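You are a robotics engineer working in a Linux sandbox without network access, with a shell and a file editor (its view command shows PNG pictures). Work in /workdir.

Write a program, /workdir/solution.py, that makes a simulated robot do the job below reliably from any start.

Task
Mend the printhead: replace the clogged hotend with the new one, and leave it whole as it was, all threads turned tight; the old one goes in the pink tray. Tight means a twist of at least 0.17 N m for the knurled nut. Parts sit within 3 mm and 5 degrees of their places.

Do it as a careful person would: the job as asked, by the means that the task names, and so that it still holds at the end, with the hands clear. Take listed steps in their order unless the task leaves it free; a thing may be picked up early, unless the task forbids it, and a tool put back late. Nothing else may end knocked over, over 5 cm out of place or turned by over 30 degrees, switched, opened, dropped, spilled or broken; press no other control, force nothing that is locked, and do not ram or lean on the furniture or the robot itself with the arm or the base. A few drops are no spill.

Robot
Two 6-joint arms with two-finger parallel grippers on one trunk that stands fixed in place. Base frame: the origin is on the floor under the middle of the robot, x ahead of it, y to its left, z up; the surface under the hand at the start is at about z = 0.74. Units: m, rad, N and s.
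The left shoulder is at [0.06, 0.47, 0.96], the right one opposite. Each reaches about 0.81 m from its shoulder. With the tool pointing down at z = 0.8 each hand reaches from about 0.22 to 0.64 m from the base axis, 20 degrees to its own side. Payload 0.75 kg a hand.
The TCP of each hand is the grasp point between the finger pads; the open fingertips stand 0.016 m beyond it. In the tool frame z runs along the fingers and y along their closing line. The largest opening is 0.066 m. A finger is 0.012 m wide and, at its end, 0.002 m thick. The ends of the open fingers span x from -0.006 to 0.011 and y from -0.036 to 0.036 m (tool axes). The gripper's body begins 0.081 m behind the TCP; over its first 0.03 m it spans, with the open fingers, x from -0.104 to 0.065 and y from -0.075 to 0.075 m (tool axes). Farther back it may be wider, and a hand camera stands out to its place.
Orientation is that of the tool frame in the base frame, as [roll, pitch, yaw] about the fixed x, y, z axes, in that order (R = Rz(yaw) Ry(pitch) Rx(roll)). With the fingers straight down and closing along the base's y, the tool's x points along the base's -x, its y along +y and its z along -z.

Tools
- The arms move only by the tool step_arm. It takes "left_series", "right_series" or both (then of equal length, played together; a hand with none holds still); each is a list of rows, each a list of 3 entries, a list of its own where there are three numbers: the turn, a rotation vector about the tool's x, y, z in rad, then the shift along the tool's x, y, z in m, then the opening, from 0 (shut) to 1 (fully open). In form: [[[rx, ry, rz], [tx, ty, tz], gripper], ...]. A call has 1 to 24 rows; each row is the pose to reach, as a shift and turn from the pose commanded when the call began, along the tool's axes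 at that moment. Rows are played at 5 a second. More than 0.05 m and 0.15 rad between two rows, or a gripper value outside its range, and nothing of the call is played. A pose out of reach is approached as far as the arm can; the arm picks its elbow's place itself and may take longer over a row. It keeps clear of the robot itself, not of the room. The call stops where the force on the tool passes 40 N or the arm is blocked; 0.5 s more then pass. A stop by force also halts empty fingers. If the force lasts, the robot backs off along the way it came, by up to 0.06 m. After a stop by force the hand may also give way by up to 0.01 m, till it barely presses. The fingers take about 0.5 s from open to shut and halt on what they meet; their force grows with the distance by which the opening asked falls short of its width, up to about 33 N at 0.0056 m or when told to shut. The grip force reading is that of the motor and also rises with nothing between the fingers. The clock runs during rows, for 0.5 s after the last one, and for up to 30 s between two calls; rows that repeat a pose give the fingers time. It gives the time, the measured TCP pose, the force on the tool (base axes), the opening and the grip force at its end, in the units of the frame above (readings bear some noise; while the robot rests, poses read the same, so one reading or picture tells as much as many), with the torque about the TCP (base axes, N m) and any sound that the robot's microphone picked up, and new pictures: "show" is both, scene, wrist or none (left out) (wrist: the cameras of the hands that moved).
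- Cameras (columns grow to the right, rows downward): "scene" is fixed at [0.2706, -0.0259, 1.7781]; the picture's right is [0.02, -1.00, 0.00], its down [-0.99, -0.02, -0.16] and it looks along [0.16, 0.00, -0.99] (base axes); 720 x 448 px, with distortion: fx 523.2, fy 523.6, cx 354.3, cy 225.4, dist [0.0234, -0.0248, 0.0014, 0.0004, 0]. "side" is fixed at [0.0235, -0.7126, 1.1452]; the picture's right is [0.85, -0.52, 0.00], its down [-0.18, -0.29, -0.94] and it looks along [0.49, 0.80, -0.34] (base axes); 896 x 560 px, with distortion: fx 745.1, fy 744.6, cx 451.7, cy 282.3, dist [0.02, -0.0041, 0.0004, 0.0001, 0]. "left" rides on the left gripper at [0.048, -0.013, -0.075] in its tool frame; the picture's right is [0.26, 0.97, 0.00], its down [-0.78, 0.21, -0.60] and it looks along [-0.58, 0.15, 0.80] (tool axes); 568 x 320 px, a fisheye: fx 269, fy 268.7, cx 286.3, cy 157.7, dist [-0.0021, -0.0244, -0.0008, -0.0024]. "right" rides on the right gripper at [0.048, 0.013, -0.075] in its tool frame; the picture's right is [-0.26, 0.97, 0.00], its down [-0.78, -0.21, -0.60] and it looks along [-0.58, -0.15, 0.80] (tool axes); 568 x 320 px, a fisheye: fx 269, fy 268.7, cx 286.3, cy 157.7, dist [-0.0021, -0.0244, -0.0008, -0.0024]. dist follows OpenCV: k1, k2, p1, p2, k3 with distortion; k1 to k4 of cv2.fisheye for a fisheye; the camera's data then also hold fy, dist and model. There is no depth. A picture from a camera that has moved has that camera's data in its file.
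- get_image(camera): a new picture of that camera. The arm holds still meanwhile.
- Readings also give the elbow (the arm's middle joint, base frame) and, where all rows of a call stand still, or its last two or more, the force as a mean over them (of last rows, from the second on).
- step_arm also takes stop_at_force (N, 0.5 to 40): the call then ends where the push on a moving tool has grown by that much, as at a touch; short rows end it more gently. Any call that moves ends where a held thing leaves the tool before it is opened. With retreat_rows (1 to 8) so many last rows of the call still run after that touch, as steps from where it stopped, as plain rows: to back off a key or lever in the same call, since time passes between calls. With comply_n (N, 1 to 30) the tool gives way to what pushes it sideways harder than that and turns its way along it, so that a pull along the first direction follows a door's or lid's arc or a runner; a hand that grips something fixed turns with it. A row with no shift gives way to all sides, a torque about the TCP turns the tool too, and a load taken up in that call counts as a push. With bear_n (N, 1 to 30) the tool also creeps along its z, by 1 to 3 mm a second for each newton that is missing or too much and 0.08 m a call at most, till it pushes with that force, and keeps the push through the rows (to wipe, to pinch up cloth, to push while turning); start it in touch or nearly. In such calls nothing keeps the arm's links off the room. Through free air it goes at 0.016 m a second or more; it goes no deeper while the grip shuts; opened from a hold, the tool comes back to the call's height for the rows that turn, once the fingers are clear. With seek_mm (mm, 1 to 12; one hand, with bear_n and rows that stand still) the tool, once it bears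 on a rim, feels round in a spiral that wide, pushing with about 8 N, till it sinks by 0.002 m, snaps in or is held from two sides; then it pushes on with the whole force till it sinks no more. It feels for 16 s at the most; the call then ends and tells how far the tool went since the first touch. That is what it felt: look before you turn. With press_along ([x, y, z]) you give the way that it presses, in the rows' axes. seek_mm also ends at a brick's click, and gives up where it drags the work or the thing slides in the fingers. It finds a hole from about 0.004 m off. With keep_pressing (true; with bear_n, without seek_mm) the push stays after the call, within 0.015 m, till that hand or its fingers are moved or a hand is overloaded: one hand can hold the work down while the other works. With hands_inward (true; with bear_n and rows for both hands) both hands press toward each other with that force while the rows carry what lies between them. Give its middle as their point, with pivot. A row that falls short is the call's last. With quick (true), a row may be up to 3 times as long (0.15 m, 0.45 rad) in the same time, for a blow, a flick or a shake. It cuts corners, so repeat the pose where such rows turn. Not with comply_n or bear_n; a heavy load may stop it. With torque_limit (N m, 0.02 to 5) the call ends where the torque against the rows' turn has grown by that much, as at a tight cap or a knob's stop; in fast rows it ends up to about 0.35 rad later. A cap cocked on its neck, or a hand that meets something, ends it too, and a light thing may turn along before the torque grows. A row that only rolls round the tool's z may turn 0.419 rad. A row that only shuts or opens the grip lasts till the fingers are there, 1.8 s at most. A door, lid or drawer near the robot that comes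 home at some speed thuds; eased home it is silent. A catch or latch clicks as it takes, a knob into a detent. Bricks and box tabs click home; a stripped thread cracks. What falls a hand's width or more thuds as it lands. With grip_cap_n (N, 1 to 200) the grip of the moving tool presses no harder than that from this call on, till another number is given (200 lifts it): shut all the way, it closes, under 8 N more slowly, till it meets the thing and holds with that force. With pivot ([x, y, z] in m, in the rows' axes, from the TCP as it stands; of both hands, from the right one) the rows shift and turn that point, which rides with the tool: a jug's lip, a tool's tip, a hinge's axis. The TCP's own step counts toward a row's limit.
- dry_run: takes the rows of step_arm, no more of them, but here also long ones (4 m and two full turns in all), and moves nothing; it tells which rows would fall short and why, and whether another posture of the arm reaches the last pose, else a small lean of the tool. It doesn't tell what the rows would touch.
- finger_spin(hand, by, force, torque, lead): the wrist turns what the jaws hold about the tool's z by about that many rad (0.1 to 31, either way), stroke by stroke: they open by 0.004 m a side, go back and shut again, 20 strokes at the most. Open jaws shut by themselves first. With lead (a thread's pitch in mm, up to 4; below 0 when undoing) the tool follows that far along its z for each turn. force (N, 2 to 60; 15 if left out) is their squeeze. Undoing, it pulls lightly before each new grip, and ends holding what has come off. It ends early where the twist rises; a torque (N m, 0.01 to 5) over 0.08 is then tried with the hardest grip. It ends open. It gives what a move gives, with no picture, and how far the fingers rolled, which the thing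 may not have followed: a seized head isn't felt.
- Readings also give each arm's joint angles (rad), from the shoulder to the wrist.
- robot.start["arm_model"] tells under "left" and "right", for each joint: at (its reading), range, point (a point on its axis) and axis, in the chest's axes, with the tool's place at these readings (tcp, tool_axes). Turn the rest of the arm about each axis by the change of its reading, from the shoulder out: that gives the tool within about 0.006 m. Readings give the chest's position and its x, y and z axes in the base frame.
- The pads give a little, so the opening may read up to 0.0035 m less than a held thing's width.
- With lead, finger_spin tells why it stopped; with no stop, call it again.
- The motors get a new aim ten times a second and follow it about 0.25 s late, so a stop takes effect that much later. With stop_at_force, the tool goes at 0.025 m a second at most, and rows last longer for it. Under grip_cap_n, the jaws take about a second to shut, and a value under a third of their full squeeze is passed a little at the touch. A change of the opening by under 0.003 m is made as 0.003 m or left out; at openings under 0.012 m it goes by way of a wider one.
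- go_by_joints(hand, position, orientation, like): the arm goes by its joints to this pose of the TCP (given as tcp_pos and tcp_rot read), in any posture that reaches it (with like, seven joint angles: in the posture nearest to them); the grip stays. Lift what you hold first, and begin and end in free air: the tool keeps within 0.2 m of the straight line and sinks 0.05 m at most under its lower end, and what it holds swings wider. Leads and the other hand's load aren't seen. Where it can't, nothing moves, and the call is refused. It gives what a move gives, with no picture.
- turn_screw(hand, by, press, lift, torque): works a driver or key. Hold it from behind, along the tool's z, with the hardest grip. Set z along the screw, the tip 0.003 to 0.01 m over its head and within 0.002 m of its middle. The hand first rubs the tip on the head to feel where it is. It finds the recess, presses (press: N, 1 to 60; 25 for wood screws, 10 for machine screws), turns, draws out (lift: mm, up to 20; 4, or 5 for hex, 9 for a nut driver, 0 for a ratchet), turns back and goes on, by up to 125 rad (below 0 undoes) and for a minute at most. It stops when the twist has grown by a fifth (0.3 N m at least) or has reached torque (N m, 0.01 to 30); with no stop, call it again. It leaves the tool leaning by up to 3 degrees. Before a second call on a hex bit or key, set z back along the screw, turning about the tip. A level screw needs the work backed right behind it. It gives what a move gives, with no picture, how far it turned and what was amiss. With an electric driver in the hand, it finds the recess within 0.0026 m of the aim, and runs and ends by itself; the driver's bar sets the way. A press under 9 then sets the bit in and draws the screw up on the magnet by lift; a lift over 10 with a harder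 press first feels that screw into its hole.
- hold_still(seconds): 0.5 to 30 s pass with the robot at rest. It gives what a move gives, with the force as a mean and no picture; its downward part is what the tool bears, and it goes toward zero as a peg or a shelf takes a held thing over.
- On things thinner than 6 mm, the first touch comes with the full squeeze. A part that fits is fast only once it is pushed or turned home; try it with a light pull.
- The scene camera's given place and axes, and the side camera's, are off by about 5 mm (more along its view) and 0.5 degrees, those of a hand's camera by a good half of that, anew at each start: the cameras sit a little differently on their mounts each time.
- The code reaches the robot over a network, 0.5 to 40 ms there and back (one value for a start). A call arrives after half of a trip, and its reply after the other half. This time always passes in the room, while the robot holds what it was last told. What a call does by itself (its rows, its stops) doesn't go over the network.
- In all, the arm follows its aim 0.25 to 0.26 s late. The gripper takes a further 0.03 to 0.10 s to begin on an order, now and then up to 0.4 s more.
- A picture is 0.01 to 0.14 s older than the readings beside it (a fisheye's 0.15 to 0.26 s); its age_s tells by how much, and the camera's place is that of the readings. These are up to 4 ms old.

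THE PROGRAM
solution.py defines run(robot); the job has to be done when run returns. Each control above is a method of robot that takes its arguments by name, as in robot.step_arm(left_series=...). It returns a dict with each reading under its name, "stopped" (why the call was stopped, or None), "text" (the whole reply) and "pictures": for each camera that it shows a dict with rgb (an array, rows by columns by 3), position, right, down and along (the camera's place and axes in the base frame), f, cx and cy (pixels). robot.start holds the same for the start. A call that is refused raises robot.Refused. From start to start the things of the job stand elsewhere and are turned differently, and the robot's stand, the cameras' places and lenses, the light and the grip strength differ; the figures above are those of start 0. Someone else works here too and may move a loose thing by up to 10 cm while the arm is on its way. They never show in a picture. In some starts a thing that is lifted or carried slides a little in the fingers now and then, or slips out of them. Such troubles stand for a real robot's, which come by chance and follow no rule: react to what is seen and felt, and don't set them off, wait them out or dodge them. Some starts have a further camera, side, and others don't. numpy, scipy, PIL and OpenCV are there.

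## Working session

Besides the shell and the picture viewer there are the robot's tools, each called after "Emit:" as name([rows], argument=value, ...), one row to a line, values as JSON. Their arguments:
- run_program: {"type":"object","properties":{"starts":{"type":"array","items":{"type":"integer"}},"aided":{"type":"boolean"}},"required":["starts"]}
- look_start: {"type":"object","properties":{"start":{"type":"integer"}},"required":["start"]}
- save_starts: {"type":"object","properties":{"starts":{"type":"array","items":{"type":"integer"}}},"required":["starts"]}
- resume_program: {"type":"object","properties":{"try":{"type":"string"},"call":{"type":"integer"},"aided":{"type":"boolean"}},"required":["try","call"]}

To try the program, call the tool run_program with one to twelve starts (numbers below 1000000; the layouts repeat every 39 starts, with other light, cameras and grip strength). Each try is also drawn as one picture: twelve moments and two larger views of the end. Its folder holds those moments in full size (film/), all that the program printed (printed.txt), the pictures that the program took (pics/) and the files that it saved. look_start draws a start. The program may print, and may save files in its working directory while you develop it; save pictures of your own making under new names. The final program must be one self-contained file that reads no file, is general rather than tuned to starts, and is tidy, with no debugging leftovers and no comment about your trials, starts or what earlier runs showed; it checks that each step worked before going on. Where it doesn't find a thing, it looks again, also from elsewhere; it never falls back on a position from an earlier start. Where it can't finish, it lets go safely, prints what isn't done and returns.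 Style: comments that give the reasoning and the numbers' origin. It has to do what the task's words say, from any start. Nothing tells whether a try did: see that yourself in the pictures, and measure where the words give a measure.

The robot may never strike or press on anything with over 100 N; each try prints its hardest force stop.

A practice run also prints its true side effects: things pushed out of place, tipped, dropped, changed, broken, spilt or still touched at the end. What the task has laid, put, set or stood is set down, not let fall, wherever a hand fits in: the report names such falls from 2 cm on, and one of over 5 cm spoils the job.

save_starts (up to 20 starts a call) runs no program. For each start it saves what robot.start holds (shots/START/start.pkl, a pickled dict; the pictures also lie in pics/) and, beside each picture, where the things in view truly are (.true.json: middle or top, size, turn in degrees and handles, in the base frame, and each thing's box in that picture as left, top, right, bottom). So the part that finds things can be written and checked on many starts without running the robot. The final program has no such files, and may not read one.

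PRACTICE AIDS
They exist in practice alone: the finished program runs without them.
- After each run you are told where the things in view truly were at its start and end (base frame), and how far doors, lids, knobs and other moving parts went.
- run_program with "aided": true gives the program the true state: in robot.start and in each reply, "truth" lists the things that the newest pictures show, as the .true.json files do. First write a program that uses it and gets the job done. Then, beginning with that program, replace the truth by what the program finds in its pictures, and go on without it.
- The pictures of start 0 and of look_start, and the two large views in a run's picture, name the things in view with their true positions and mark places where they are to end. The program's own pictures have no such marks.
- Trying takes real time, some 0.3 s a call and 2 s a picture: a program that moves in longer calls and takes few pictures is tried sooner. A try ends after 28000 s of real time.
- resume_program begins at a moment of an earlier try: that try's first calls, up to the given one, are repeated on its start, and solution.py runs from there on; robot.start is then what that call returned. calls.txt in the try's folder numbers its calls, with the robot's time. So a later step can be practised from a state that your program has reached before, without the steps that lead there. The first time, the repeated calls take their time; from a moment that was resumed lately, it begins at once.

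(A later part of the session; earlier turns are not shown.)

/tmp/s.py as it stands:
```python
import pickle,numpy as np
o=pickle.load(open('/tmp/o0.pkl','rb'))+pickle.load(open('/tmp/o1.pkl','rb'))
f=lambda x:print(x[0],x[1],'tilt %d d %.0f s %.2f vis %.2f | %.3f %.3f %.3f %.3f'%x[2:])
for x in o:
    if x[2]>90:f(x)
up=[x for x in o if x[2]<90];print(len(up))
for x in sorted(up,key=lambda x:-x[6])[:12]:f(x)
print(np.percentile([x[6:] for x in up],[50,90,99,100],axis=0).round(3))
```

```bash
cd /workdir; cat dev/models.py; cat dev/sv.py; cat dev/dbg.py
```

```text
# ---------------------------------------------------------------- the things of the job
# Sizes (mm) and colours are those of the parts, measured in the hand camera's pictures. A thing's
# origin is the middle of its underside. The head's x runs along its bar toward the tray, its y
# from the duct to the motor.

GREY_BLUE, WOOD, GREEN, PINK = (138, 150, 155), (195, 170, 120), (54, 95, 70), (196, 142, 166)
WHITE, SILVER, STEEL, ZINC = (195, 197, 188), (160, 161, 163), (150, 150, 155), (132, 133, 137)
HOLLOW, SLATE, DARK, SHADE, BLACK = (125, 125, 120), (92, 92, 98), (67, 68, 70), (45, 45, 47), (35, 35, 38)
YELLOW, BRASS, RED, BLUE = (165, 132, 40), (150, 110, 40), (150, 35, 35), (45, 100, 182)
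KNURL, OCHRE, BRONZE = (92, 76, 40), (120, 92, 38), (48, 38, 18)
SOOT, CHAR, GOO = (52, 42, 33), (18, 15, 13), (150, 75, 42)
SIDES = (-1, 1)
TIP = 16.                       # fingertips beyond the TCP
BOARD_TOP = 749.                # the table (740) and the board on it (9)
AHEAD = np.array([450, 100, BOARD_TOP])     # the middle of the table before the robot
PITCH = 1.                      # of the studs' thread
THREAD = 6.2                    # a nut rests this high above its seat when it is off the thread
RIBS = [(-170, 30, 4, 8, 6), (-210, 30, 4, 8, 6), (-190, -80, 6, 26, 5), (-300, 100, 5.5, 25, 6),
        (152, 90, 4, 14.5, 5), (188, 90, 4, 14.5, 5)]      # on the board: x, y, half sizes, height


def octagon(x0, x1, y0, y1, c):
    return np.array([(x0 + c, y0), (x1 - c, y0), (x1, y0 + c), (x1, y1 - c),
                     (x1 - c, y1), (x0 + c, y1), (x0, y1 - c), (x0, y0 + c)], float)


def bevelled(x0, x1, y0, y1, z0, z1, c, colour, below=False):
    wide, small = octagon(x0, x1, y0, y1, c), octagon(x0 + c, x1 - c, y0 + c, y1 - c, c / 10)
    solids = [Solid(wide, z0 + c * below, z1 - c, colour), Solid(wide, z1 - c, z1, colour, top=small)]
    return solids + [Solid(small, z0, z0 + c, colour, top=wide)] * below


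def rim(x, a, b, wall, z0, z1, side=SHADE, top=SLATE):
    walls = [(x - a, x + a, -b, wall - b), (x - a, x + a, b - wall, b),
             (x - a, x - a + wall, wall - b, b - wall), (x + a - wall, x + a, wall - b, b - wall)]
    return [box(*w, z0, z1 - .1, side) for w in walls] + [box(*w, z1 - .1, z1, top) for w in walls]


def pin(x, y, r, z0, z1, point):
    return [rod(x, y, r, z0, z1 - 2, STEEL), Solid(ring(x, y, r), z1 - 2, z1, STEEL, top=ring(x, y, point))]


def board_shape():
    """The board with its ribs and its white label, and the table under it."""
    solids = [box(-370, 370, -150, 150, -9, 0, GREY_BLUE), box(-55, 55, -143, -128, 0, .05, WHITE, edges=False),
              box(-900, 900, -200, 900, -40, -9, WOOD, edges=False)]
    return Shape(solids + [box(x - a, x + a, y - b, y + b, 0, h, SLATE) for x, y, a, b, h in RIBS], 3)


def tray_shape():
    return Shape([box(-56, 56, -54, 54, 0, 4, PINK)] + rim(0, 60, 58, 4, 0, 20, PINK, PINK), 3)


def head_shape():
    solids = bevelled(-75, 75, -75, 85, 0, 8.2, 1.8, GREEN) + bevelled(-63.9, 63.9, -57.7, 28.1, 8.2, 28, 3, DARK)
    solids += [box(-21.2, 21.2, 33.8, 76.1, 8.2, 29, BLACK)] + bevelled(-21.2, 21.2, 33.8, 76.1, 29, 33, 2.8, ZINC)
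    solids += rim(0, 14.5, 16.5, 2, 28, 33.3)
    for i in SIDES:
        solids += [rod(15.45 * i, 54.95 + 15.45 * j, 2, 33, 33.2, BLACK, 8) for j in SIDES]
        solids += [rod(54.3 * i, -50.1, 3.05, 28, 28.5, STEEL)] + rim(56 * i, 5.9, 18.4, 2.2, 28, 35.7)
        solids += [rod(34 * i, 0, 4.9, 28, 44, BRASS)] + pin(34 * i, 0, 3.1, 44, 64, 2)
        solids += [rod(27 * i, -43, 4, 28, 44, DARK)] + pin(27 * i, -43, 2.2, 44, 56.3, 1.6)
    return Shape(solids, 2)


def hotend_shape(fins, gaps, sock, nozzle, goo=()):
    lengthwise = pose((0, 0, 8), (np.pi / 2, 0, 0))
    solids = [box(-10.9, 10.9, y - .9, y + .9, 0, 16, fins) for y in np.linspace(-12.1, 12.1, 8)]
    solids += [box(-10.3, 10.3, -12, 12, .3, 15.7, gaps, edges=False), rod(0, 0, 1.85, 13, 24.6, STEEL, place=lengthwise),
               rod(0, 0, 3.3, 41.3, 45.3, nozzle, place=lengthwise),
               Solid(ring(0, 0, 2.7), 45.3, 49, nozzle, top=ring(0, 0, .5), place=lengthwise)]
    return Shape(solids + bevelled(-9.3, 9.3, -41.3, -24.6, 1.6, 14.4, 2.6, sock, True) + list(goo), 1.)


def bar_shape():
    return Shape([box(-44, 44, -9, 9, 0, 9, RED)] + [rod(34 * i, 0, 3.9, 9, 9.05, BLACK) for i in SIDES], 1.)


def nut_shape(top, side):
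    """A knurled rim on a narrower boss, with a hole through both."""
    layers = [(3, -.05, 0, BLACK, 12), (8, 0, .1, top, 18), (8, .1, 5, side, 18), (12.1, 5, 5.1, top, 24),
              (12.1, 5.1, 14.9, side, 24), (12.1, 14.9, 15, top, 24), (3, 15, 15.05, BLACK, 12)]
    return Shape([rod(0, 0, *layer) for layer in layers], .8)


def duct_shape():
    solids = [box(-35.3, 35.3, -17.2, 17.2, 0, 4.8, YELLOW), box(-14.8, 14.8, -14.8, 14.8, 4.8, 16, SHADE),
              rod(0, 0, 5.3, 16, 16.1, STEEL, 16)]
    for i in SIDES:
        solids += [rod(27 * i, 0, 3.6, 4.8, 4.85, DARK)] + [rod(11.46 * i, 11.46 * j, 2.1, 16, 16.2, STEEL, 8) for j in SIDES]
    return Shape(solids, 1.)


def cover_shape():
    solids = bevelled(-61.2, 61.2, -21.2, 21.2, 26.5, 47, .8, WHITE) + [box(-51.7, 51.7, -18, 18, 26.45, 26.5, HOLLOW)]
    solids += [box(7.5 * i - 1.06, 7.5 * i + 1.06, -12.9, 12.9, 47, 47.05, BLACK) for i in range(-4, 5)]
    for i in SIDES:
        solids += [box(*sorted((51.7 * i, 61.2 * i)), -20.6, 20.6, 6.5, 26.5, WHITE),
                   box(*sorted((53.5 * i, 58.5 * i)), -15, 15, 0, 6.5, WHITE)]
    return Shape(solids)


@lru_cache(None)
def finger_shape(opening):
    """Both fingers in the tool frame: two wedges with a round knuckle, and the linkage as a blind."""
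    solids = []
    for s in SIDES:
        def wedge(back, front, z0, z1, **more):
            a, b = (rect(x0, x1, *sorted((s * (y0 + opening / 2), s * (y1 + opening / 2)))) for x0, x1, y0, y1 in (back, front))
            return Solid(a, z0, z1, SHADE, top=b, **more)
        solids += [wedge((-20.3, 19.3, 5.45, 24.6), (-1.6, 8.3, .47, 1.95), -38, TIP),
                   wedge((-31.4, 0, 8.4, 22), (-20.3, 0, 5.45, 22), -70, -38),
                   Solid(ring(19.2, 50.7, 8.64, 18), *sorted((s * 6.5, s * 26)), SHADE,
                         place=pose((0, s * opening / 2, 0), (-np.pi / 2, 0, 0))),
                   wedge((-32, 36, 10, 27), (-18, 16, 6, 24), -85, -36, edges=False),
                   wedge((10, 38, 9, 27), (10, 26.8, 6.5, 26), -85, -50.7, edges=False)]
    return Shape(solids)


# The gripper's rail, its camera, and the paddle on the side away from the camera.
GRIPPER_BODY = Shape([box(-35, 35, -75, 75, -95, -60, SHADE), box(35, 65, -35, 35, -115, -68, SHADE),
                      box(-110, -35, -40, 40, -135, -90, SHADE)], 10)
# show views of a run: sv.py RUN "[calls]" scale cols [nodraw]
import sys,pickle,json,glob,time
note=lambda *a:None
for f in ('geom','track','models','arm','world'):exec(open('/workdir/dev/%s.py'%f).read())
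exec('def loadlog'+open('/workdir/dev/util.py').read().split('def loadlog')[1].split('from scipy.optimize')[0])
np.set_printoptions(precision=2,suppress=True,linewidth=200)
class Fake:
    def __init__(s,n):s.start=pickle.load(open('/workdir/shots/%d/start.pkl'%n,'rb'))
W=World(Fake(8));TH={t.name:t for t in W.things}
def folder(r):return '/workdir/runs/%03d_start%d'%r if isinstance(r,tuple) else glob.glob('/workdir/runs/%03d_*'%r)[0]
def views(r):return pickle.load(open(folder(r)+'/views.pkl','rb'))
def load(v):
    d=dict(v['pic']);d['rgb']=cv2.imdecode(d['rgb'],1);pic=Picture(d);pic.smooth*=v['gain'].astype(np.float32)
    C=inv(v['camera']);names=list(v['things']);return pic,[(TH[n].shape,C@v['things'][n]) for n in names]+[(finger_shape(round(o,1)),C@T) for o,T in v['hands']],names
if __name__=='__main__' and sys.argv[0].endswith('sv.py'):
    V=views(eval(sys.argv[1]));sel=eval(sys.argv[2]);s=float(sys.argv[3]);ims=[]
    for n in sel:
        v=min(V,key=lambda v:abs(v['n']-n));pic,scene,names=load(v)
        im=draw(pic,scene,s,[] if len(sys.argv)>5 else range(len(names)));im=cv2.resize(im,(int(568*s),int(320*s)));cv2.putText(im,'%d'%v['n'],(2,14),0,.5,(0,255,255),1);ims.append(im)
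    sheet(ims,int(sys.argv[4]))


# ---- development wrapper
import pickle, traceback, sys, glob, time, zlib
np.set_printoptions(precision=1, suppress=True, linewidth=200)
class Rec:
    def __init__(s, robot):
        s.r = robot; s.start = robot.start; s.Refused = robot.Refused; s.n = 0; s.truth = None
    def __getattr__(s, name):
        if name.startswith('__'): raise AttributeError(name)
        def f(**k):
            d = getattr(s.r, name)(**k); s.n += 1
            if name == 'get_image': s.truth = d.get('truth'); s.pic = d['pictures']
            else: s.t = d['t']
            ex = [l for l in d['text'].split('\n') if not l.startswith(('left_', 'right_', 't:', 'chest', 'left joints', 'right joints', 'taken'))]
            if ex and name != 'get_image': print('   [%d]' % s.n, ' | '.join(ex))
            return d
        return f
ROB = None; VIEWS = []
import builtins
LOG = []
def print(*a, **k):
    LOG.append(' '.join(str(x) for x in a))
    with open('log.txt', 'a') as f: f.write(LOG[-1] + '\n')
def note(*a):
    print('  %d' % ROB.n, *[('%.2f' % x if isinstance(x, (float, np.floating)) else x * ([1, 1, 1, 57.3, 57.3, 57.3] if len(x) == 6 and np.abs(x[3:]).max() < 3.2 and not (x is a[-1] and a[0] in ('down', 'over')) and not (x is a[-2] and a[0] == 'over') else 1) if isinstance(x, np.ndarray) else x) for x in a])
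_fit = World.fit
def fit(s, eye, pic, doubts, camera=True):
    f = _fit(s, eye, pic, doubts, camera); k = [1, 1, 1, 57.3, 57.3, 57.3]
    if camera:
        print('    %d %s' % (ROB.n, eye.name[0]), *['%s %.2f/%d%s' % (SHORT[t.name], sh, n, ' %s' % (x * k) if norm(x * k) > 1.5 else '') for t, sh, n, x in zip(doubts, f.share, f.count, f.steps) if n or doubts[t][0] not in (.7, 2, 1.5, 0)], '| cam %.1f %.1f w %.2f m %.0f' % (norm(f.steps[-1][:3]), 57.3 * norm(f.steps[-1][3:]), f.whole, f.merit))
    return f
SHORT = {'board': 'brd', 'tray': 'tray', 'printhead': 'head', 'new hotend': 'new', 'clogged hotend': 'old', 'cover': 'cov', 'fan duct': 'duct', 'clamp bar': 'bar', 'left nut': 'nL', 'right nut': 'nR'}
World.fit = fit
_pic = World.picture
def picture(s, eye):
    flush(s)
    pic = _pic(s, eye); s._last = (ROB.n, eye, ROB.pic[eye.name], eye.gain.copy(), eye.read.copy(), {t.name: t.T for t in s.placed()}, eye.camera)
    return pic
def flush(s):
    l = s.__dict__.pop('_last', None)
    if l:
        n, eye, d, gain, read, before, cam0 = l; d = dict(d); d['rgb'] = cv2.imencode('.jpg', d['rgb'], [1, 93])[1]
        VIEWS.append(dict(n=n, eye=eye.name, pic=d, gain=gain, camera=eye.camera, things={t.name: t.T for t in s.placed()}, before=before, cam0=cam0,
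                          hands=[(h.opening, h.T) for h in (s.left, s.right)], truth=ROB.truth, mount=eye.mount, cov=eye.cov, read=read, q=getattr(eye, 'q', None), holders={t.name: getattr(t.holder, 'name', None) for t in s.placed()}))
World.picture = picture
_rows = Arm.play_rows
def play_rows(s, rows, **k):
    flush(JOB); return _rows(s, rows, **k)
Arm.play_rows = play_rows
_settle = Hand.settle
def settle(s, T, within, at=(0, 0, TIP), **k):
    n = ROB.n; m = s.miss(T, at); _settle(s, T, within, at, **k)
    if ROB.n > n: note('settle', ROB.n - n, m, s.miss(T, at))
Hand.settle = settle
def freeze(job):
    ids = {id(o): k for k, o in [('L', job.left), ('R', job.right), ('O', job.overhead)] + [(t.name, t) for t in job.things]}
    ok = (np.ndarray, list, float, int, bool, type(None), dict, np.floating, np.bool_)
    fz = lambda o, keys=None: {k: ('ref', ids[id(v)]) if id(v) in ids else v for k, v in o.__dict__.items() if (id(v) in ids or isinstance(v, ok)) and (keys is None or k in keys) and k not in ('_last', 'things', 'parts', 'nuts')}
    return dict(job=fz(job), **{k: fz(o) for k, o in [('L', job.left), ('R', job.right), ('O', job.overhead)]}, **{t.name: fz(t, STATE) for t in job.things})
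STATE = ('holder', 'local', 'lost')
def thaw(job, st):
    obj = dict(job=job, L=job.left, R=job.right, O=job.overhead, **{t.name: t for t in job.things})
    for k, d in st.items():
        for a, v in d.items(): setattr(obj[k], a, obj[v[1]] if isinstance(v, tuple) else v)
def compare(job):
    if not ROB.truth: return
    b = [t for t in ROB.truth if t['name'] == 'printhead']
    if not b: return
    H = flat(*np.array(b[0]['centre'][:2]) * 1e3, 749, rad(b[0]['yaw'])) @ flat(0, -5)
    items = ['%s %s %.0f/%.0f' % (t['name'], apply(inv(H), np.array(t['centre']) * 1e3), t['yaw'] - b[0]['yaw'], t['tilt']) for t in ROB.truth if 'centre' in t and t['name'] not in ('printhead', 'print head leaflet')]
    print('   truth', '; '.join(i for i in items if i not in SAID)); SAID.update(items)
SAID = set()
def run(robot):
    global ROB, JOB
    ROB = Rec(robot); first = 0
    if RESUME:
        ROB.n, first, st, ROB.start = pickle.load(open('/workdir/runs/%03d_start%d/state%02d.pkl' % RESUME, 'rb'))
    JOB = job = Job(ROB)
    if RESUME: thaw(job, st)
    start = {k: v for k, v in ROB.start.items()}
    try:
        if EXPERIMENT: return EXPERIMENT(job)
        for i, (what, step) in list(enumerate(job.steps()))[first:]:
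            flush(job); pickle.dump((ROB.n, i, freeze(job), start), open('state%02d.pkl' % i, 'wb'))
            print('== %d call %d t %.0f cpu %.0f: %s' % (i, ROB.n, getattr(ROB, 't', 0) if 't' in ROB.__dict__ else 0, time.process_time(), what))
            (job.attempt(step) if hasattr(job, 'attempt') else step()); compare(job)
            if i == LAST: flush(job); pickle.dump((ROB.n, i + 1, freeze(job), start), open("state%02d.pkl" % (i + 1), "wb")); break
        print('== finished call %d t %.0f cpu %.0f' % (ROB.n, ROB.t, time.process_time()))
    except Exception:
        print(traceback.format_exc())
        if hasattr(job, 'give_up'): job.give_up()
    finally:
        flush(job); pickle.dump(VIEWS, open('views.pkl', 'wb')); builtins.print((['-'] + [l for l in LOG if l.startswith('== ')])[-1], '|', LOG[-1][-200:] if not LOG[-1].startswith('==') else '', '| troubles', sum('!!' in l for l in LOG))
VERBOSE = True; RESUME = None; LAST = 99; EXPERIMENT = None
```

```bash
cd /workdir; awk '/FIND 154/,/FIND 174/' runs/039_start500/log.txt | cut -c1-220; python3 dev/sv.py 39,500 "[154,157,160,163,166,168,170,174]" 1 3
```

```text
   FIND 154 cover tilt 90 true 90 off [0.5 1.4 0.2] at [-247.    3.   21.]
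  154 pinch cover 1.09 90.01 18.00
    157 l new 0.92/467 [ 1.   0.9  0.   0.  -0.   1.6] cov 0.75/553 [-1.1 -0.7  0.1 -1.6 -1.9  0.2] brd 0.90/261 head 0.86/38 | cam 1.0 0.5 w 0.82 m 545
    159 l new 0.88/437 [ 1.1  1.5 -0.  -0.  -0.   2.1] cov 0.63/378 [-0.2  0.4  0.1  1.3  1.1  0.3] brd 0.96/158 head 0.82/28 | cam 0.5 0.3 w 0.76 m 475
  160 settle 1 [-2.9 -0.4 -1.3  1.8  1.   0.2] [ 0.4 -0.8  0.4  1.4  0.3 -0.3]
    163 l new 0.83/419 [ 1.1  1.3 -0.  -0.   0.   2. ] cov 0.53/220 brd 0.95/180 head 0.64/9 | cam 0.4 0.1 w 0.72 m 448
  163 place cover 0.18 [-275.8  -25.7    5.4   10.2   23.7  133.3]
    167 l tray 0.27/16 new 0.75/283 [ 0.6  3.1  0.   0.  -0.   0.5] duct 0.57/94 nL 1.00/6 nR 0.50/6 bar 0.54/50 old 0.59/107 cov 0.32/85 [-0.5 -1.1 -0.6  1.1  0.6 -2.5] brd 0.85/341 head 0.71/305 [ 2.5 -1.1  0.   0.  -0
    167 l tray 0.26/16 new 0.76/284 [ 0.6  3.1 -0.   0.  -0.   0.6] duct 0.56/92 nL 1.00/4 nR 0.50/6 bar 0.54/49 old 0.60/109 cov 0.38/88 [ 0.8 -1.4  1.  10.5  5.6 -1.9] brd 0.80/337 head 0.71/301 [ 2.4 -1.1  0.   0.  -0
    167 l tray 0.15/18 new 0.23/91 [ 5.5  3.9  0.   0.  -0.  -0.5] duct 0.48/81 nL 1.00/6 nR 0.60/6 bar 0.56/50 old 0.58/108 cov 0.38/86 [ 0.4 -1.2  0.9  9.6  6.6 -2.2] brd 0.48/286 head 0.66/266 [-3.3 -3.6  0.  -0.   0.
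    174 l new 0.93/278 [ 2.1  1.8 -0.   0.   0.   1.2] brd 0.79/225 head 0.89/81 [-1.6  0.1  0.   0.   0.   0.7] | cam 0.2 0.5 w 0.84 m 416
  174 found cover 0.60 0 [-261.5  -13.6   21.2   42.7  100.   100. ]
  174 seat cover [-267.3  -13.1   -7.8   42.9   99.9   99.9]
   FIND 174 cover tilt 90 true 90 off [0.7 1.4 0.2] at [-250.    3.   21.]
```

View /workdir/v/a.png

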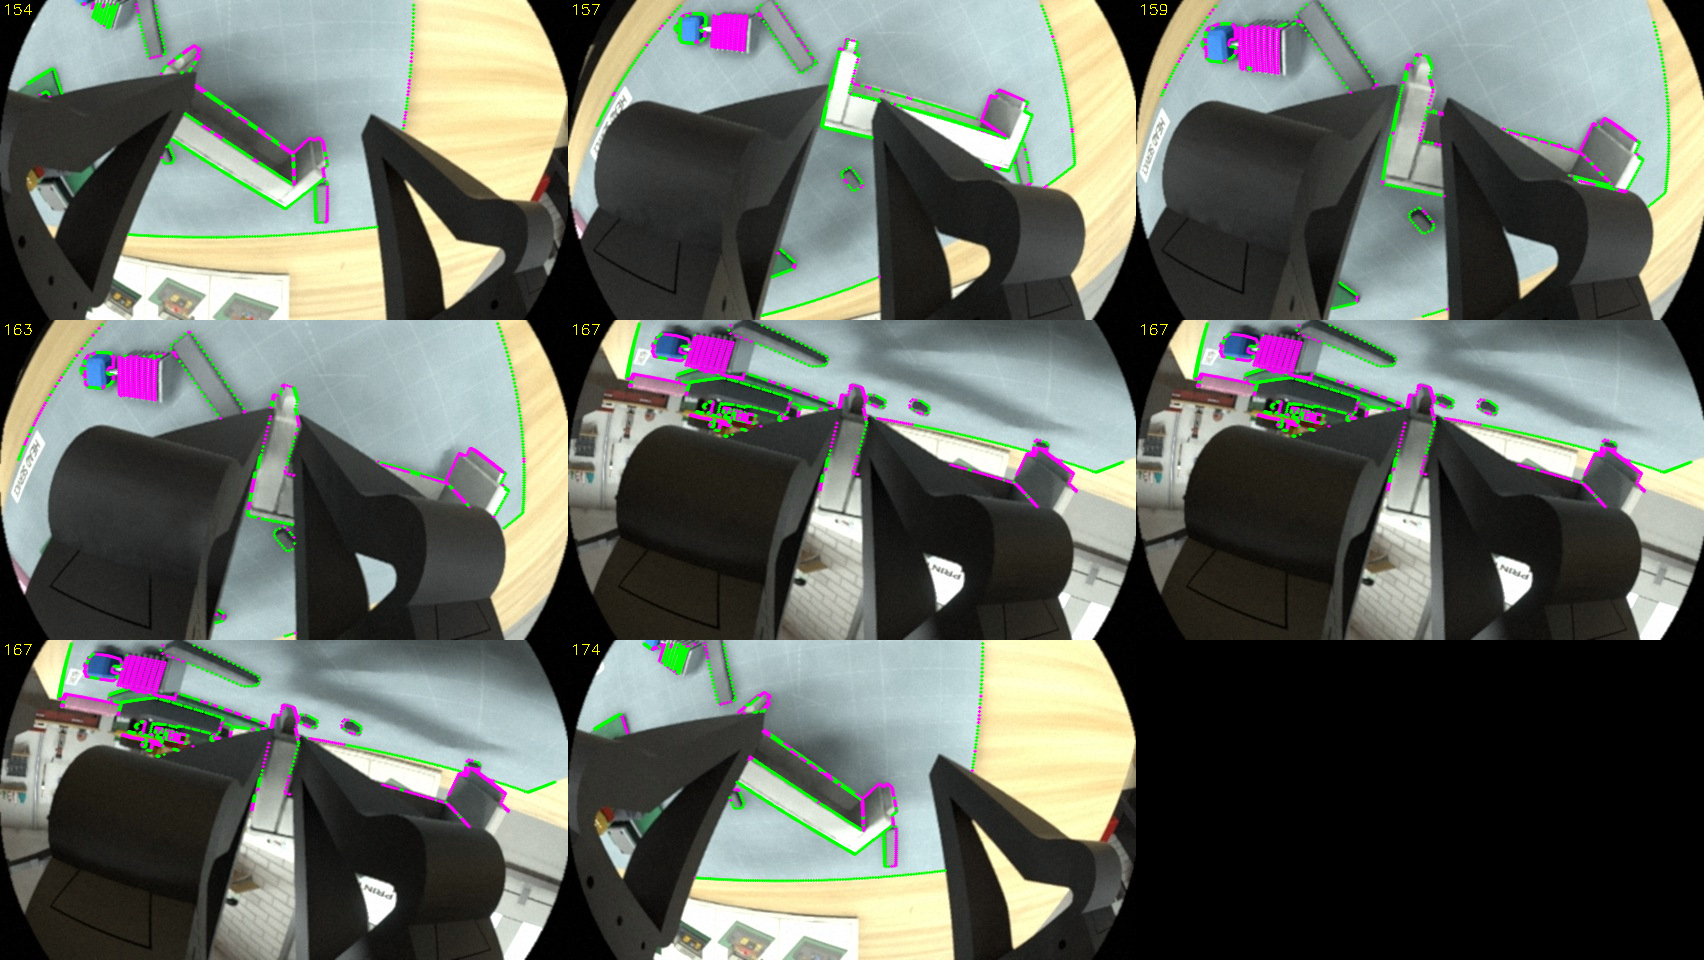

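```bash
cd /workdir; for s in 500 501 502 503 504 505; do echo == $s; grep -h 'found \|FIND' runs/039_start$s/log.txt | grep -B1 FIND | grep -v '^--' | paste - - | awk '{print $1,$3,$4,$5, "|", $0}' | sed -E 's/ \| .*FIND [0-9]+ / /' | cut -c1-110 | awk '!/tilt (8|9)[0-9] true (8|9)[0-9] off \[ ?-?[0-9]\./' | head -14; done; sed -n 317,390p dev/world.py
```

```text
== 500
9 new hotend 0.95 new hotend tilt 10 true 14 off [-0.9  1.5  1.9] at [-157. -114.   12.]
65 cover 0.53 0 cover tilt 90 true 172 off [ -89.2 -142.5    6.2] at [22. 72. 29.]
89 cover 0.53 0 cover tilt 90 true 172 off [ -82.1 -146.1    5.7] at [26. 79. 29.]
103 cover 0.50 0 cover tilt 161 true 172 off [-20.7 -15.2  22.7] at [-106.  137.   46.]
FIND cover tilt 19 cover tilt 19 true 21 off [  2.    1.1 -13.3] at [-275.  -20.   30.]	
== 501
9 new hotend 0.87 new hotend tilt 6 true 0 off [-2.6 -8.1  3.2] at [-158.   54.   11.]
120 cover 0.59 0 cover tilt 76 true 78 off [-1.6 -8.8  1.8] at [-99. -82.  26.]
164 cover 0.58 0 cover tilt 73 true 78 off [-0.9 -8.9  3.2] at [-100.  -78.   27.]
209 cover 0.67 0 cover tilt 76 true 78 off [-1.8 -8.7  0.9] at [-101.  -79.   25.]
232 cover 0.64 0 cover tilt 76 true 79 off [-1.4 -7.9  2.6] at [-101.  -76.   27.]
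253 cover 0.65 0 cover tilt 77 true 79 off [-1.4 -8.3  1.9] at [-101.  -78.   26.]
462 cover 0.63 0 cover tilt 72 true 79 off [ -0.9 -10.5   1.7] at [-101.  -80.   26.]
504 cover 0.66 0 cover tilt 75 true 78 off [-1.2 -9.2  2. ] at [-100.  -80.   26.]
FIND cover tilt 21 cover tilt 21 true 19 off [ -2.5  -4.8 -13.2] at [-131.  -80.   29.]	  528 found cover 0.67
FIND cover tilt 76 cover tilt 76 true 79 off [-1.6 -8.4  1.4] at [-101.  -81.   25.]	  658 found cover 0.62 0 
FIND cover tilt 85 cover tilt 85 true 79 off [-0.4 -4.  10. ] at [-106.  -80.   34.]	  667 found cover 0.58 0 
FIND cover tilt 85 cover tilt 85 true 79 off [ 0.2 -4.1 10.2] at [-107.  -79.   34.]	  677 found cover 0.63 0 
FIND cover tilt 79 cover tilt 79 true 79 off [-1.  -6.7  7.4] at [-104.  -81.   31.]	  680 found cover 0.59 0 
FIND cover tilt 85 cover tilt 85 true 79 off [ 0.4 -4.6  9.8] at [-106.  -80.   34.]	  690 found cover 0.59 0 
== 502
9 new hotend 0.84 new hotend tilt 6 true 0 off [-5.8  1.8  2.5] at [-100. -107.   11.]
63 cover 0.46 0 cover tilt 93 true 178 off [ -93.2 -168.8    1.4] at [18. 78. 24.]
80 cover 0.65 0 cover tilt 180 true 178 off [-2.2  1.6  0.5] at [-154.  158.   24.]
125 cover 0.49 0 cover tilt 178 true 178 off [-5.   1.3  2.7] at [-156.  156.   26.]
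473 cover 0.48 0 cover tilt 90 true 90 off [14.7 17.   0.2] at [-263.   19.   21.]
911 cover 0.46 0 cover tilt 173 true 90 off [15.5 -9.6  5.9] at [-237.   21.   27.]
== 503
9 new hotend 0.83 new hotend tilt 0 true 9 off [ 6.   4.2 -5. ] at [-187.   14.    8.]
52 cover 0.73 0 cover tilt 122 true 117 off [ 0.6 12.   2.4] at [-153.  -85.   31.]
78 cover 0.72 0 cover tilt 176 true 176 off [1.1 3.1 0.4] at [-144.  -56.   27.]
547 cover 0.98 0 cover tilt 0 true 0 off [ 2.9  4.3 -0.5] at [-266.   61.   24.]
606 fan duct 0.56 fan duct tilt 35 true 180 off [501.6 -77.2 724.5] at [100. 180.  29.]
FIND fan duct tilt fan duct tilt 35 true 180 off [501.6 -77.2 724.5] at [100. 180.  29.]	  661 found fan duct 
FIND fan duct tilt fan duct tilt 152 true 180 off [392.3   9.4 753.9] at [14. 70. 59.]	  689 found fan duct 0.
FIND fan duct tilt fan duct tilt 34 true 180 off [502.6 -84.5 723.3] at [108. 181.  28.]	  714 found fan duct 
FIND fan duct tilt fan duct tilt 107 true 180 off [ 158.1 -135.   716. ] at [ 165. -162.   21.]	  719 found fa
FIND fan duct tilt fan duct tilt 97 true 180 off [ 130.9 -154.7  716.9] at [ 184. -191.   22.]	  746 found fan
FIND fan duct tilt fan duct tilt 34 true 180 off [504.5 -82.5 723.7] at [106. 183.  29.]	
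== 504
9 new hotend 0.88 new hotend tilt 0 true 0 off [0.7 5.8 0. ] at [-207.  -18.    8.]
49 cover 0.40 0 cover tilt 90 true 180 off [-320.1 -177.8    6.2] at [  -5. -123.   21.]
95 cover 0.66 0 cover tilt 170 true 180 off [-317.  -185.2   12. ] at [   1. -119.   27.]
111 cover 0.66 0 cover tilt 164 true 180 off [-319.5 -181.1   16.6] at [  -3. -121.   32.]
127 cover 0.66 0 cover tilt 164 true 180 off [-319.6 -181.3   16.3] at [  -3. -121.   31.]
135 cover 0.41 0 cover tilt 90 true 180 off [-320.  -178.     6.2] at [  -4. -123.   21.]
171 cover 0.41 0 cover tilt 90 true 180 off [-319.8 -177.7    6.2] at [  -4. -122.   21.]
207 cover 0.42 0 cover tilt 90 true 180 off [-319.9 -177.9    6.2] at [  -4. -122.   21.]
243 cover 0.41 0 cover tilt 90 true 180 off [-319.7 -177.4    6.2] at [  -5. -122.   21.]
279 cover 0.41 0 cover tilt 90 true 180 off [-319.8 -177.8    6.2] at [  -5. -122.   21.]
315 cover 0.41 0 cover tilt 90 true 180 off [-319.7 -177.6    6.2] at [  -4. -122.   21.]
== 505
9 new hotend 0.90 new hotend tilt 8 true 3 off [-3.6  3.4  2.4] at [-190.    0.   12.]
64 cover 0.50 0 cover tilt 157 true 169 off [ -61.1 -130.7   51.2] at [20. 89. 75.]
74 cover 0.53 0 cover tilt 171 true 169 off [-5.4 -1.1  7.5] at [-107.  149.   32.]
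324 cover 0.75 0 cover tilt 101 true 90 off [-21.4 -24.6  11.6] at [-243.  -48.   33.]
341 cover 0.56 0 cover tilt 180 true 90 off [-1.4  1.2  2.5] at [-266.  -23.   24.]
777 cover 0.69 0 cover tilt 102 true 90 off [ -8.9 -25.2  10.6] at [-240.  -34.   32.]
            hotend.period = (0, 3.46, 0)
            hotend.may_rest((0, 90, 0))
            # Across the heatsink's ends, the fingertips have to stay short of the throat.
            hotend.pinches = pinches((0, 0, 8), (0, 1, 0), 26, -5) + pinches((0, -4, 8), (1, 0, 0), 21.8, 2)
        self.parts = [self.cover, self.duct, *self.nuts, self.bar, self.old]
        for part in self.parts:
            part.holder, part.local, part.lost = self.head, part.seat, False
        self.things = [self.board, self.tray, self.head, self.new] + self.parts

    def placed(self):
        return [t for t in self.things if not t.lost and not (t.holder is self.head and self.head.lost)]

    def scene(self, eye, things):
        view = inv(eye.camera)
        hands = [(finger_shape(round(h.opening, 1)), view @ h.T) for h in (self.left, self.right)]
        return [(t.shape, view @ t.T) for t in things] + hands

    def picture(self, eye):
        """A new picture, with its brightness and colour cast evened out on the bare board."""
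        pic = eye.picture()
        px = np.mgrid[10:pic.w:12, 10:pic.h:12].reshape(2, -1).T
        px = px[pic.inside(px)]
        bare = (cast(self.scene(eye, self.placed()), pic.rays(px))[1] == GREY_BLUE).all(1)
        seen = pic.colours(px[None])[0][bare]
        seen = seen[(norm(unit(seen + 1) - unit(np.array(GREY_BLUE)), axis=1) < .09) & (seen[:, 1] > 85)]
        if len(seen) > 25:
            eye.gain = GREY_BLUE / np.median(seen, 0)
        pic.smooth *= eye.gain.astype(np.float32)
        return pic

    def fit(self, eye, pic, doubts, camera=True):
        """Fit things, each within its doubt, to a picture, and the camera's pose with them."""
        things, view = self.placed(), inv(eye.camera)
        cov = eye.cov * camera
        tracked, motions = {}, []
        for thing, doubt in doubts.items():
            F = view @ thing.middle()
            spread = doubt[0] ** 2 + (doubt[5] * thing.shape.radius / 2) ** 2
            if thing.holder is not eye:
                spread += cov[0, 0] + cov[3, 3] * norm((eye.T - thing.middle())[:3, 3]) ** 2
            tracked[things.index(thing)] = 4 * np.sqrt(spread) * pic.f[0] / norm(F[:3, 3])
            motions.append(([i for i, t in enumerate(things) if thing in (t, t.holder)], F, np.diag(doubt ** 2)))
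        motions.append(([i for i, t in enumerate(things) if t.holder is not eye], view @ pose(eye.T[:3, 3]), cov))
        return Fit(pic, self.scene(eye, things), tracked, motions)

    def fit_looks(self, eye, pic, doubts, wanted):
        """A fit, with each of the wanted things in the look that suits the picture best."""
        best = self.fit(eye, pic, doubts)
        for i, thing in enumerate(doubts):
            for look in [look for look in thing.looks if look is not thing.shape]:
                if thing in wanted and best.share[i] < .7:
                    before, thing.shape = thing.shape, look
                    fit = self.fit(eye, pic, doubts)
                    best, thing.shape = (fit, look) if fit.share[i] > best.share[i] + .05 else (best, before)
        return best

    def observe(self, eye, pic, doubts, wanted=()):
        """Update the camera, and the things of which enough edges are there; gives those things."""
        fit, belief = self.fit_looks(eye, pic, doubts, wanted), (eye.causes, eye.spread)
        # A right fit finds some three in four edges, a wrong one a third. Then things are farther
        # off than was thought: try with more doubt, and from where the colours fall into place.
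        for by_colours in (False, True):
            poor = fit.whole < .58 or any(share < .5 for t, share in zip(doubts, fit.share) if t in wanted)
            if poor and eye is not self.overhead:
                eye.blur(loose(5, .03))
                if by_colours:
                    self.line_up(eye, pic)
                other = self.fit(eye, pic, {t: doubt * (4 if t in wanted else 1) for t, doubt in doubts.items()})
                if other.merit > 1.08 * fit.merit + 15:
                    fit, belief = other, (eye.causes, eye.spread)
        eye.causes, eye.spread = belief
        seen = [t for t, share, count in zip(doubts, fit.share, fit.count) if share >= .42 and count >= 25]
        for thing, step in zip(doubts, fit.steps):
            if thing in seen:
```

```bash
cd /workdir; awk '/^== 3/,0' runs/039_start503/log.txt | grep -v '^    [0-9]* [lrs] ' | cut -c1-170 | head -50; grep -n 'FIND\|pinch\|!!' runs/039_start503/log.txt | awk -F: '$1>250' | cut -c1-130 | tail -32 | head -16; cat dev/ksim2.py
```

```text
== 3 call 563 t 1036 cpu 323: take the fan duct off
  571 settle 2 [-2.5 -2.3 -1.7 -0.1  0.6 -0.2] [ 0.2 -0.2 -0.1 -0.4  0.5 -0.1]
  574 place fan duct 4.66 [ -60.  -120.     0.     0.    -0.    -0.2]
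DROP 577 fan duct [ -48.2 -122.7  103.6] tilt 68
   [578] heard: thud
  579 !! the fan duct slipped out of the fingers 
  606 found fan duct 0.56 0 [ 98.4 177.   22.9 -28.   22.9  46.9]
  606 seat fan duct [ 99.1 218.4 -21.1 -28.   22.9  47. ]
   FIND 606 fan duct tilt 35 true 180 off [501.6 -77.2 724.5] at [100. 180.  29.]
  606 !! the fan duct lies where the fingers cannot take it 
   FIND 641 fan duct tilt 35 true 180 off [501.6 -77.2 724.5] at [100. 180.  29.]
  641 !! the fan duct was not found 
  661 found fan duct 0.52 0 [ 14.9  74.2  66.1 151.6 -17.3   6.5]
  661 seat fan duct [ 13.5 117.1  22.1 151.6 -17.1   6.5]
   FIND 661 fan duct tilt 152 true 180 off [392.3   9.4 753.9] at [14. 70. 59.]
  661 !! the fan duct lies where the fingers cannot take it 
  668 found fan duct 0.58 0 [ 303.6 -179.6   17.8  102.     1.2    1. ]
  689 found fan duct 0.63 0 [106.  178.2  21.7 -29.9  18.5  40.8]
  689 seat fan duct [107.  219.8 -22.3 -29.9  18.5  40.8]
   FIND 689 fan duct tilt 34 true 180 off [502.6 -84.5 723.3] at [108. 181.  28.]
  689 !! the fan duct lies where the fingers cannot take it 
  714 found fan duct 0.46 0 [ 164.1 -153.1   23.4  107.4   -0.4    1.3]
  714 seat fan duct [ 165.  -111.4  -20.6  107.4   -0.6    1.1]
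   FIND 714 fan duct tilt 107 true 180 off [ 158.1 -135.   716. ] at [ 165. -162.   21.]
  714 !! the fan duct lies where the fingers cannot take it 
  719 found fan duct 0.46 0 [ 184.3 -179.6   22.8   96.4   -6.5    7.3]
  719 seat fan duct [ 183.9 -139.6  -21.2   96.4   -6.7    7.1]
   FIND 719 fan duct tilt 97 true 180 off [ 130.9 -154.7  716.9] at [ 184. -191.   22.]
  719 !! the fan duct lies where the fingers cannot take it 
  727 found fan duct 0.58 0 [ 289.6 -180.    17.8  102.     1.4    1.1]
  746 found fan duct 0.64 0 [103.2 180.3  21.9 -25.3  23.7  44.3]
  746 seat fan duct [104.4 221.9 -22.1 -25.3  23.7  44.3]
   FIND 746 fan duct tilt 34 true 180 off [504.5 -82.5 723.7] at [106. 183.  29.]
  746 !! the fan duct lies where the fingers cannot take it 
Traceback (most recent call last):
  File "solution.py", line 2195, in run
    (job.attempt(step) if hasattr(job, 'attempt') else step()); compare(job)
     ~~~~~~~~~~~^^^^^^
  File "solution.py", line 2089, in attempt
    raise trouble
  File "solution.py", line 2085, in attempt
    return step()
  File "solution.py", line 1646, in take_off
    self.pick(hand, thing)
    ~~~~~~~~~^^^^^^^^^^^^^
  File "solution.py", line 1499, in pick
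    self.reach_for(hand, thing, goals, holds)
    ~~~~~~~~~~~~~~^^^^^^^^^^^^^^^^^^^^^^^^^^^
  File "solution.py", line 1492, in reach_for
    self.lay_flat(hand, thing)
251:  420 pinch cover 1.06 85.14 17.13
261:   FIND 442 cover tilt 86 true 86 off [ 4.2  5.7 -1.2] at [-285.   83.   25.]
262:  442 pinch cover 1.08 86.19 18.18
271:   FIND 461 cover tilt 87 true 86 off [ 3.9  4.7 -1.1] at [-283.   84.   25.]
272:  461 pinch cover 1.06 86.81 16.81
282:   FIND 482 cover tilt 87 true 87 off [ 4.5  4.7 -0.6] at [-275.   92.   24.]
283:  482 pinch cover 1.06 86.79 16.78
289:  498 !! the cover does not come to lie flat 
294:   FIND 504 cover tilt 87 true 87 off [ 4.1  5.1 -1.2] at [-281.   87.   25.]
295:  504 pinch cover 1.06 87.01 17.00
305:   FIND 527 cover tilt 87 true 86 off [ 4.3  5.3 -1.3] at [-283.   85.   25.]
306:  527 pinch cover 1.06 86.65 16.65
317:   FIND 547 cover tilt 0 true 0 off [ 2.9  4.3 -0.5] at [-266.   61.   24.]
334:  579 !! the fan duct slipped out of the fingers 
348:   FIND 606 fan duct tilt 35 true 180 off [501.6 -77.2 724.5] at [100. 180.  29.]
349:  606 !! the fan duct lies where the fingers cannot take it 
# kinematic check of all planned moves, with perfect perception: ksim.py "layouts" parity [verbose]
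import sys;args=sys.argv[1:];sys.argv[0]='x'
exec(open('/workdir/dev/t3.py').read())
V=len(args)>2;OUT=[];k6=np.array([1,1,1,57.3,57.3,57.3]);np.set_printoptions(precision=0)
def note(*a):
    if a[0] in ('place','meeting','stance','!!') and (V or a[0]=='!!' or (a[-1] if a[0]=='stance' else a[-2])>(1 if a[0]=='stance' else 22)):
        OUT.append(' '.join('%.1f'%x if isinstance(x,float) else str(x*k6) if isinstance(x,np.ndarray) else str(x) for x in a))
WORST={}
def worst(key,v,bad):
    if v<bad and v<WORST.get((STEP,key),1e9):WORST[STEP,key]=v
def play_rows(s,rows,**k):
    global CALLS;CALLS+=1;c=s.command
    for x in rows:
        T=c@untwist(x);q=s.solve(T,s.q);worst(s.side+' miss',-norm(twist(inv(T)@s.forward(q)[0])*loose(1,200)),-1)
        worst(s.side+' jump',-deg(np.abs(q-s.q)[:5].max()),-16);s.q=q;s.read=T
        room=np.minimum(q-s.limits[:,0],s.limits[:,1]-q);worst(s.side+' limit%d'%room.argmin(),deg(room.min()),6)
        worst(s.side+' stretch',600-s.stretch(T),0)
        if norm(x[:5])>1e-6:
            o=JOB.right if s is JOB.left else JOB.left;op=round(s.opening if s.load or not s.grip else s.grip*WIDEST)
            for t in JOB.placed():
                if t.holder is s or norm((t.T-T)[:2,3])>t.shape.radius+170 or T[2,3]>960:continue
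                if t is not s.load and t is not TARGET[0]:worst('%s hits %s'%(s.side,t.name),JOB.clearance(T,op,[(t.shape,t.T)]),0)
                if s.load and s.load.holder is s and t is not JOB.board and norm(JOB.off_seat(s.load)[:2])>3:worst('load hits '+t.name,t.shape.distance(apply(inv(t.T)@s.load.T,s.load.shape.points[::5])).min(),2)
            if norm((o.T-T)[:3,3])<350:worst('hands',JOB.clearance(T,op,[(finger_shape(round(o.opening)),o.T),(GRIPPER_BODY,o.T)]),6)
    s.command=T.copy();s.effect=s.effect_at(s.q);s.reply=dict(stopped=None,text='');s.torque=-.4*bool(JOB.tight);s.force=np.array([0,0,40.])
    if not s.load:s.opening=max(s.grip*WIDEST,0)
    return 'torque_limit' not in k
Arm.play_rows=play_rows;TARGET=[None]
def push(s,force,at):s.sounds+=['heard: snap'];return True
Arm.push=push
def take(s,thing,width,fixed=False):
    s.grip=0;s.opening=s.width=width;s.load=thing
    if not fixed:thing.hand_to(s)
Hand.take=take
_ap=Job.approach
def ap(s,hand,thing,*a):TARGET[0]=thing;return _ap(s,hand,thing,*a)
Job.approach=ap
Job.look=lambda s,hand,doubts=():s.placed()
def search(s,eye,pic,thing,near,radius,share=0):
    thing.lost=False
    if tilt_of(thing.T)>.5 and tilt_of(thing.T)<1.3:thing.T=flat(*thing.T[:2,3],BOARD_TOP,yaw_of(thing.T))
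    return True
Job.search=search;Job.pic=None
_t=Job.tighten
def tg(s,f):s.tight=1;r=_t(s,f);s.tight=0;return r
Job.tighten=tg;Job.tight=0;Hand.find_mount=lambda s,p:None

def fall(th):
    t=deg(tilt_of(th.T));up=th.T[2,:3];n=th.name;ax=unit(np.cross((0,0,1),up))
    if 'nut' in n:e=0 if t<40 else 51 if t<70 else 90 if t<115 else 180
    elif n=='cover':e=0 if t<22 else 90 if t<122 else 180
    elif n=='fan duct':e=(0 if t<77 else 180) if abs(up[0])>abs(up[1]) else 0 if t<68 else 102 if t<125 else 180
    elif n=='clamp bar':e=0 if t<61 else 90
    else:e=0 if t<52 else 90
    if abs(e-t)>.01:
        R=th.T@pose(rv=-ax*rad(e-t));th.T=raised(R,BOARD_TOP-apply(R,th.shape.corners)[:,2].min());SEQ.append('%.0f>%d'%(t,e))
def search(s,eye,pic,thing,near,radius,share=0):thing.lost=False;fall(thing);return True
Job.search=search;rng=np.random.default_rng(int(args[1]))
KINDS=[('nuts',r) for r in (90,51,180)]+[('cover',90),('cover',180),('duct',102),('duct',180),('bar',90),('new',-1),('old',-1)]
for k,n in enumerate(list(eval(args[0]))[int(args[1])::2]):
  for kind,r in KINDS:
    ROB=Fake(n);JOB=W=Job(ROB);H=truehead(n);WORST.clear();OUT.clear();CALLS=0;t0=time.time();SEQ=[]
    for h in (W.left,W.right):h.sag=h.sag*0;h.play=h.play*0;h.follow=(lambda f:lambda path,opening=None,free=True,**k:f(path,opening,False,**k))(h.follow)
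    for t,T in ((W.board,H),(W.head,H),(W.tray,H@flat(270,-80))):t.T=T;t.lost=False
    W.first_place=W.work_place=H;STEP=0;W.rest(W.left);W.rest(W.right);th=getattr(W,kind);th=th[0] if kind=='nuts' else th
    for t in (W.cover,W.duct):t.lose()
    R=pose(rv=(0,np.pi/2,0) if r<0 else (rad(r),0,0));R=pose(-apply(R,th.shape.centre)*(1,1,0)-(0,0,apply(R,th.shape.corners)[:,2].min()))@R
    while True:
        xy=rng.uniform((-260,-120),(-40,120));th.holder=None;th.lost=False;th.T=H@flat(*xy,0,rng.uniform(0,6.28))@R
        if min(o.shape.distance(apply(inv(o.T)@th.T,th.shape.points)+(0,0,.5)).min() for o in (W.head,W.board))>.2:break
    try:W.reach_for(W.left,th);res='ok'
    except Trouble as e:res='TROUBLE %s'%e
    if res!='ok' or len(SEQ)>1+(r==180) or WORST or V:print(n,kind,r,xy,res,SEQ,'%.0fs'%(time.time()-t0),'|',' ; '.join(OUT),'|',' ; '.join('%s %.0f'%(k[1],v) for k,v in WORST.items()),flush=True)
```

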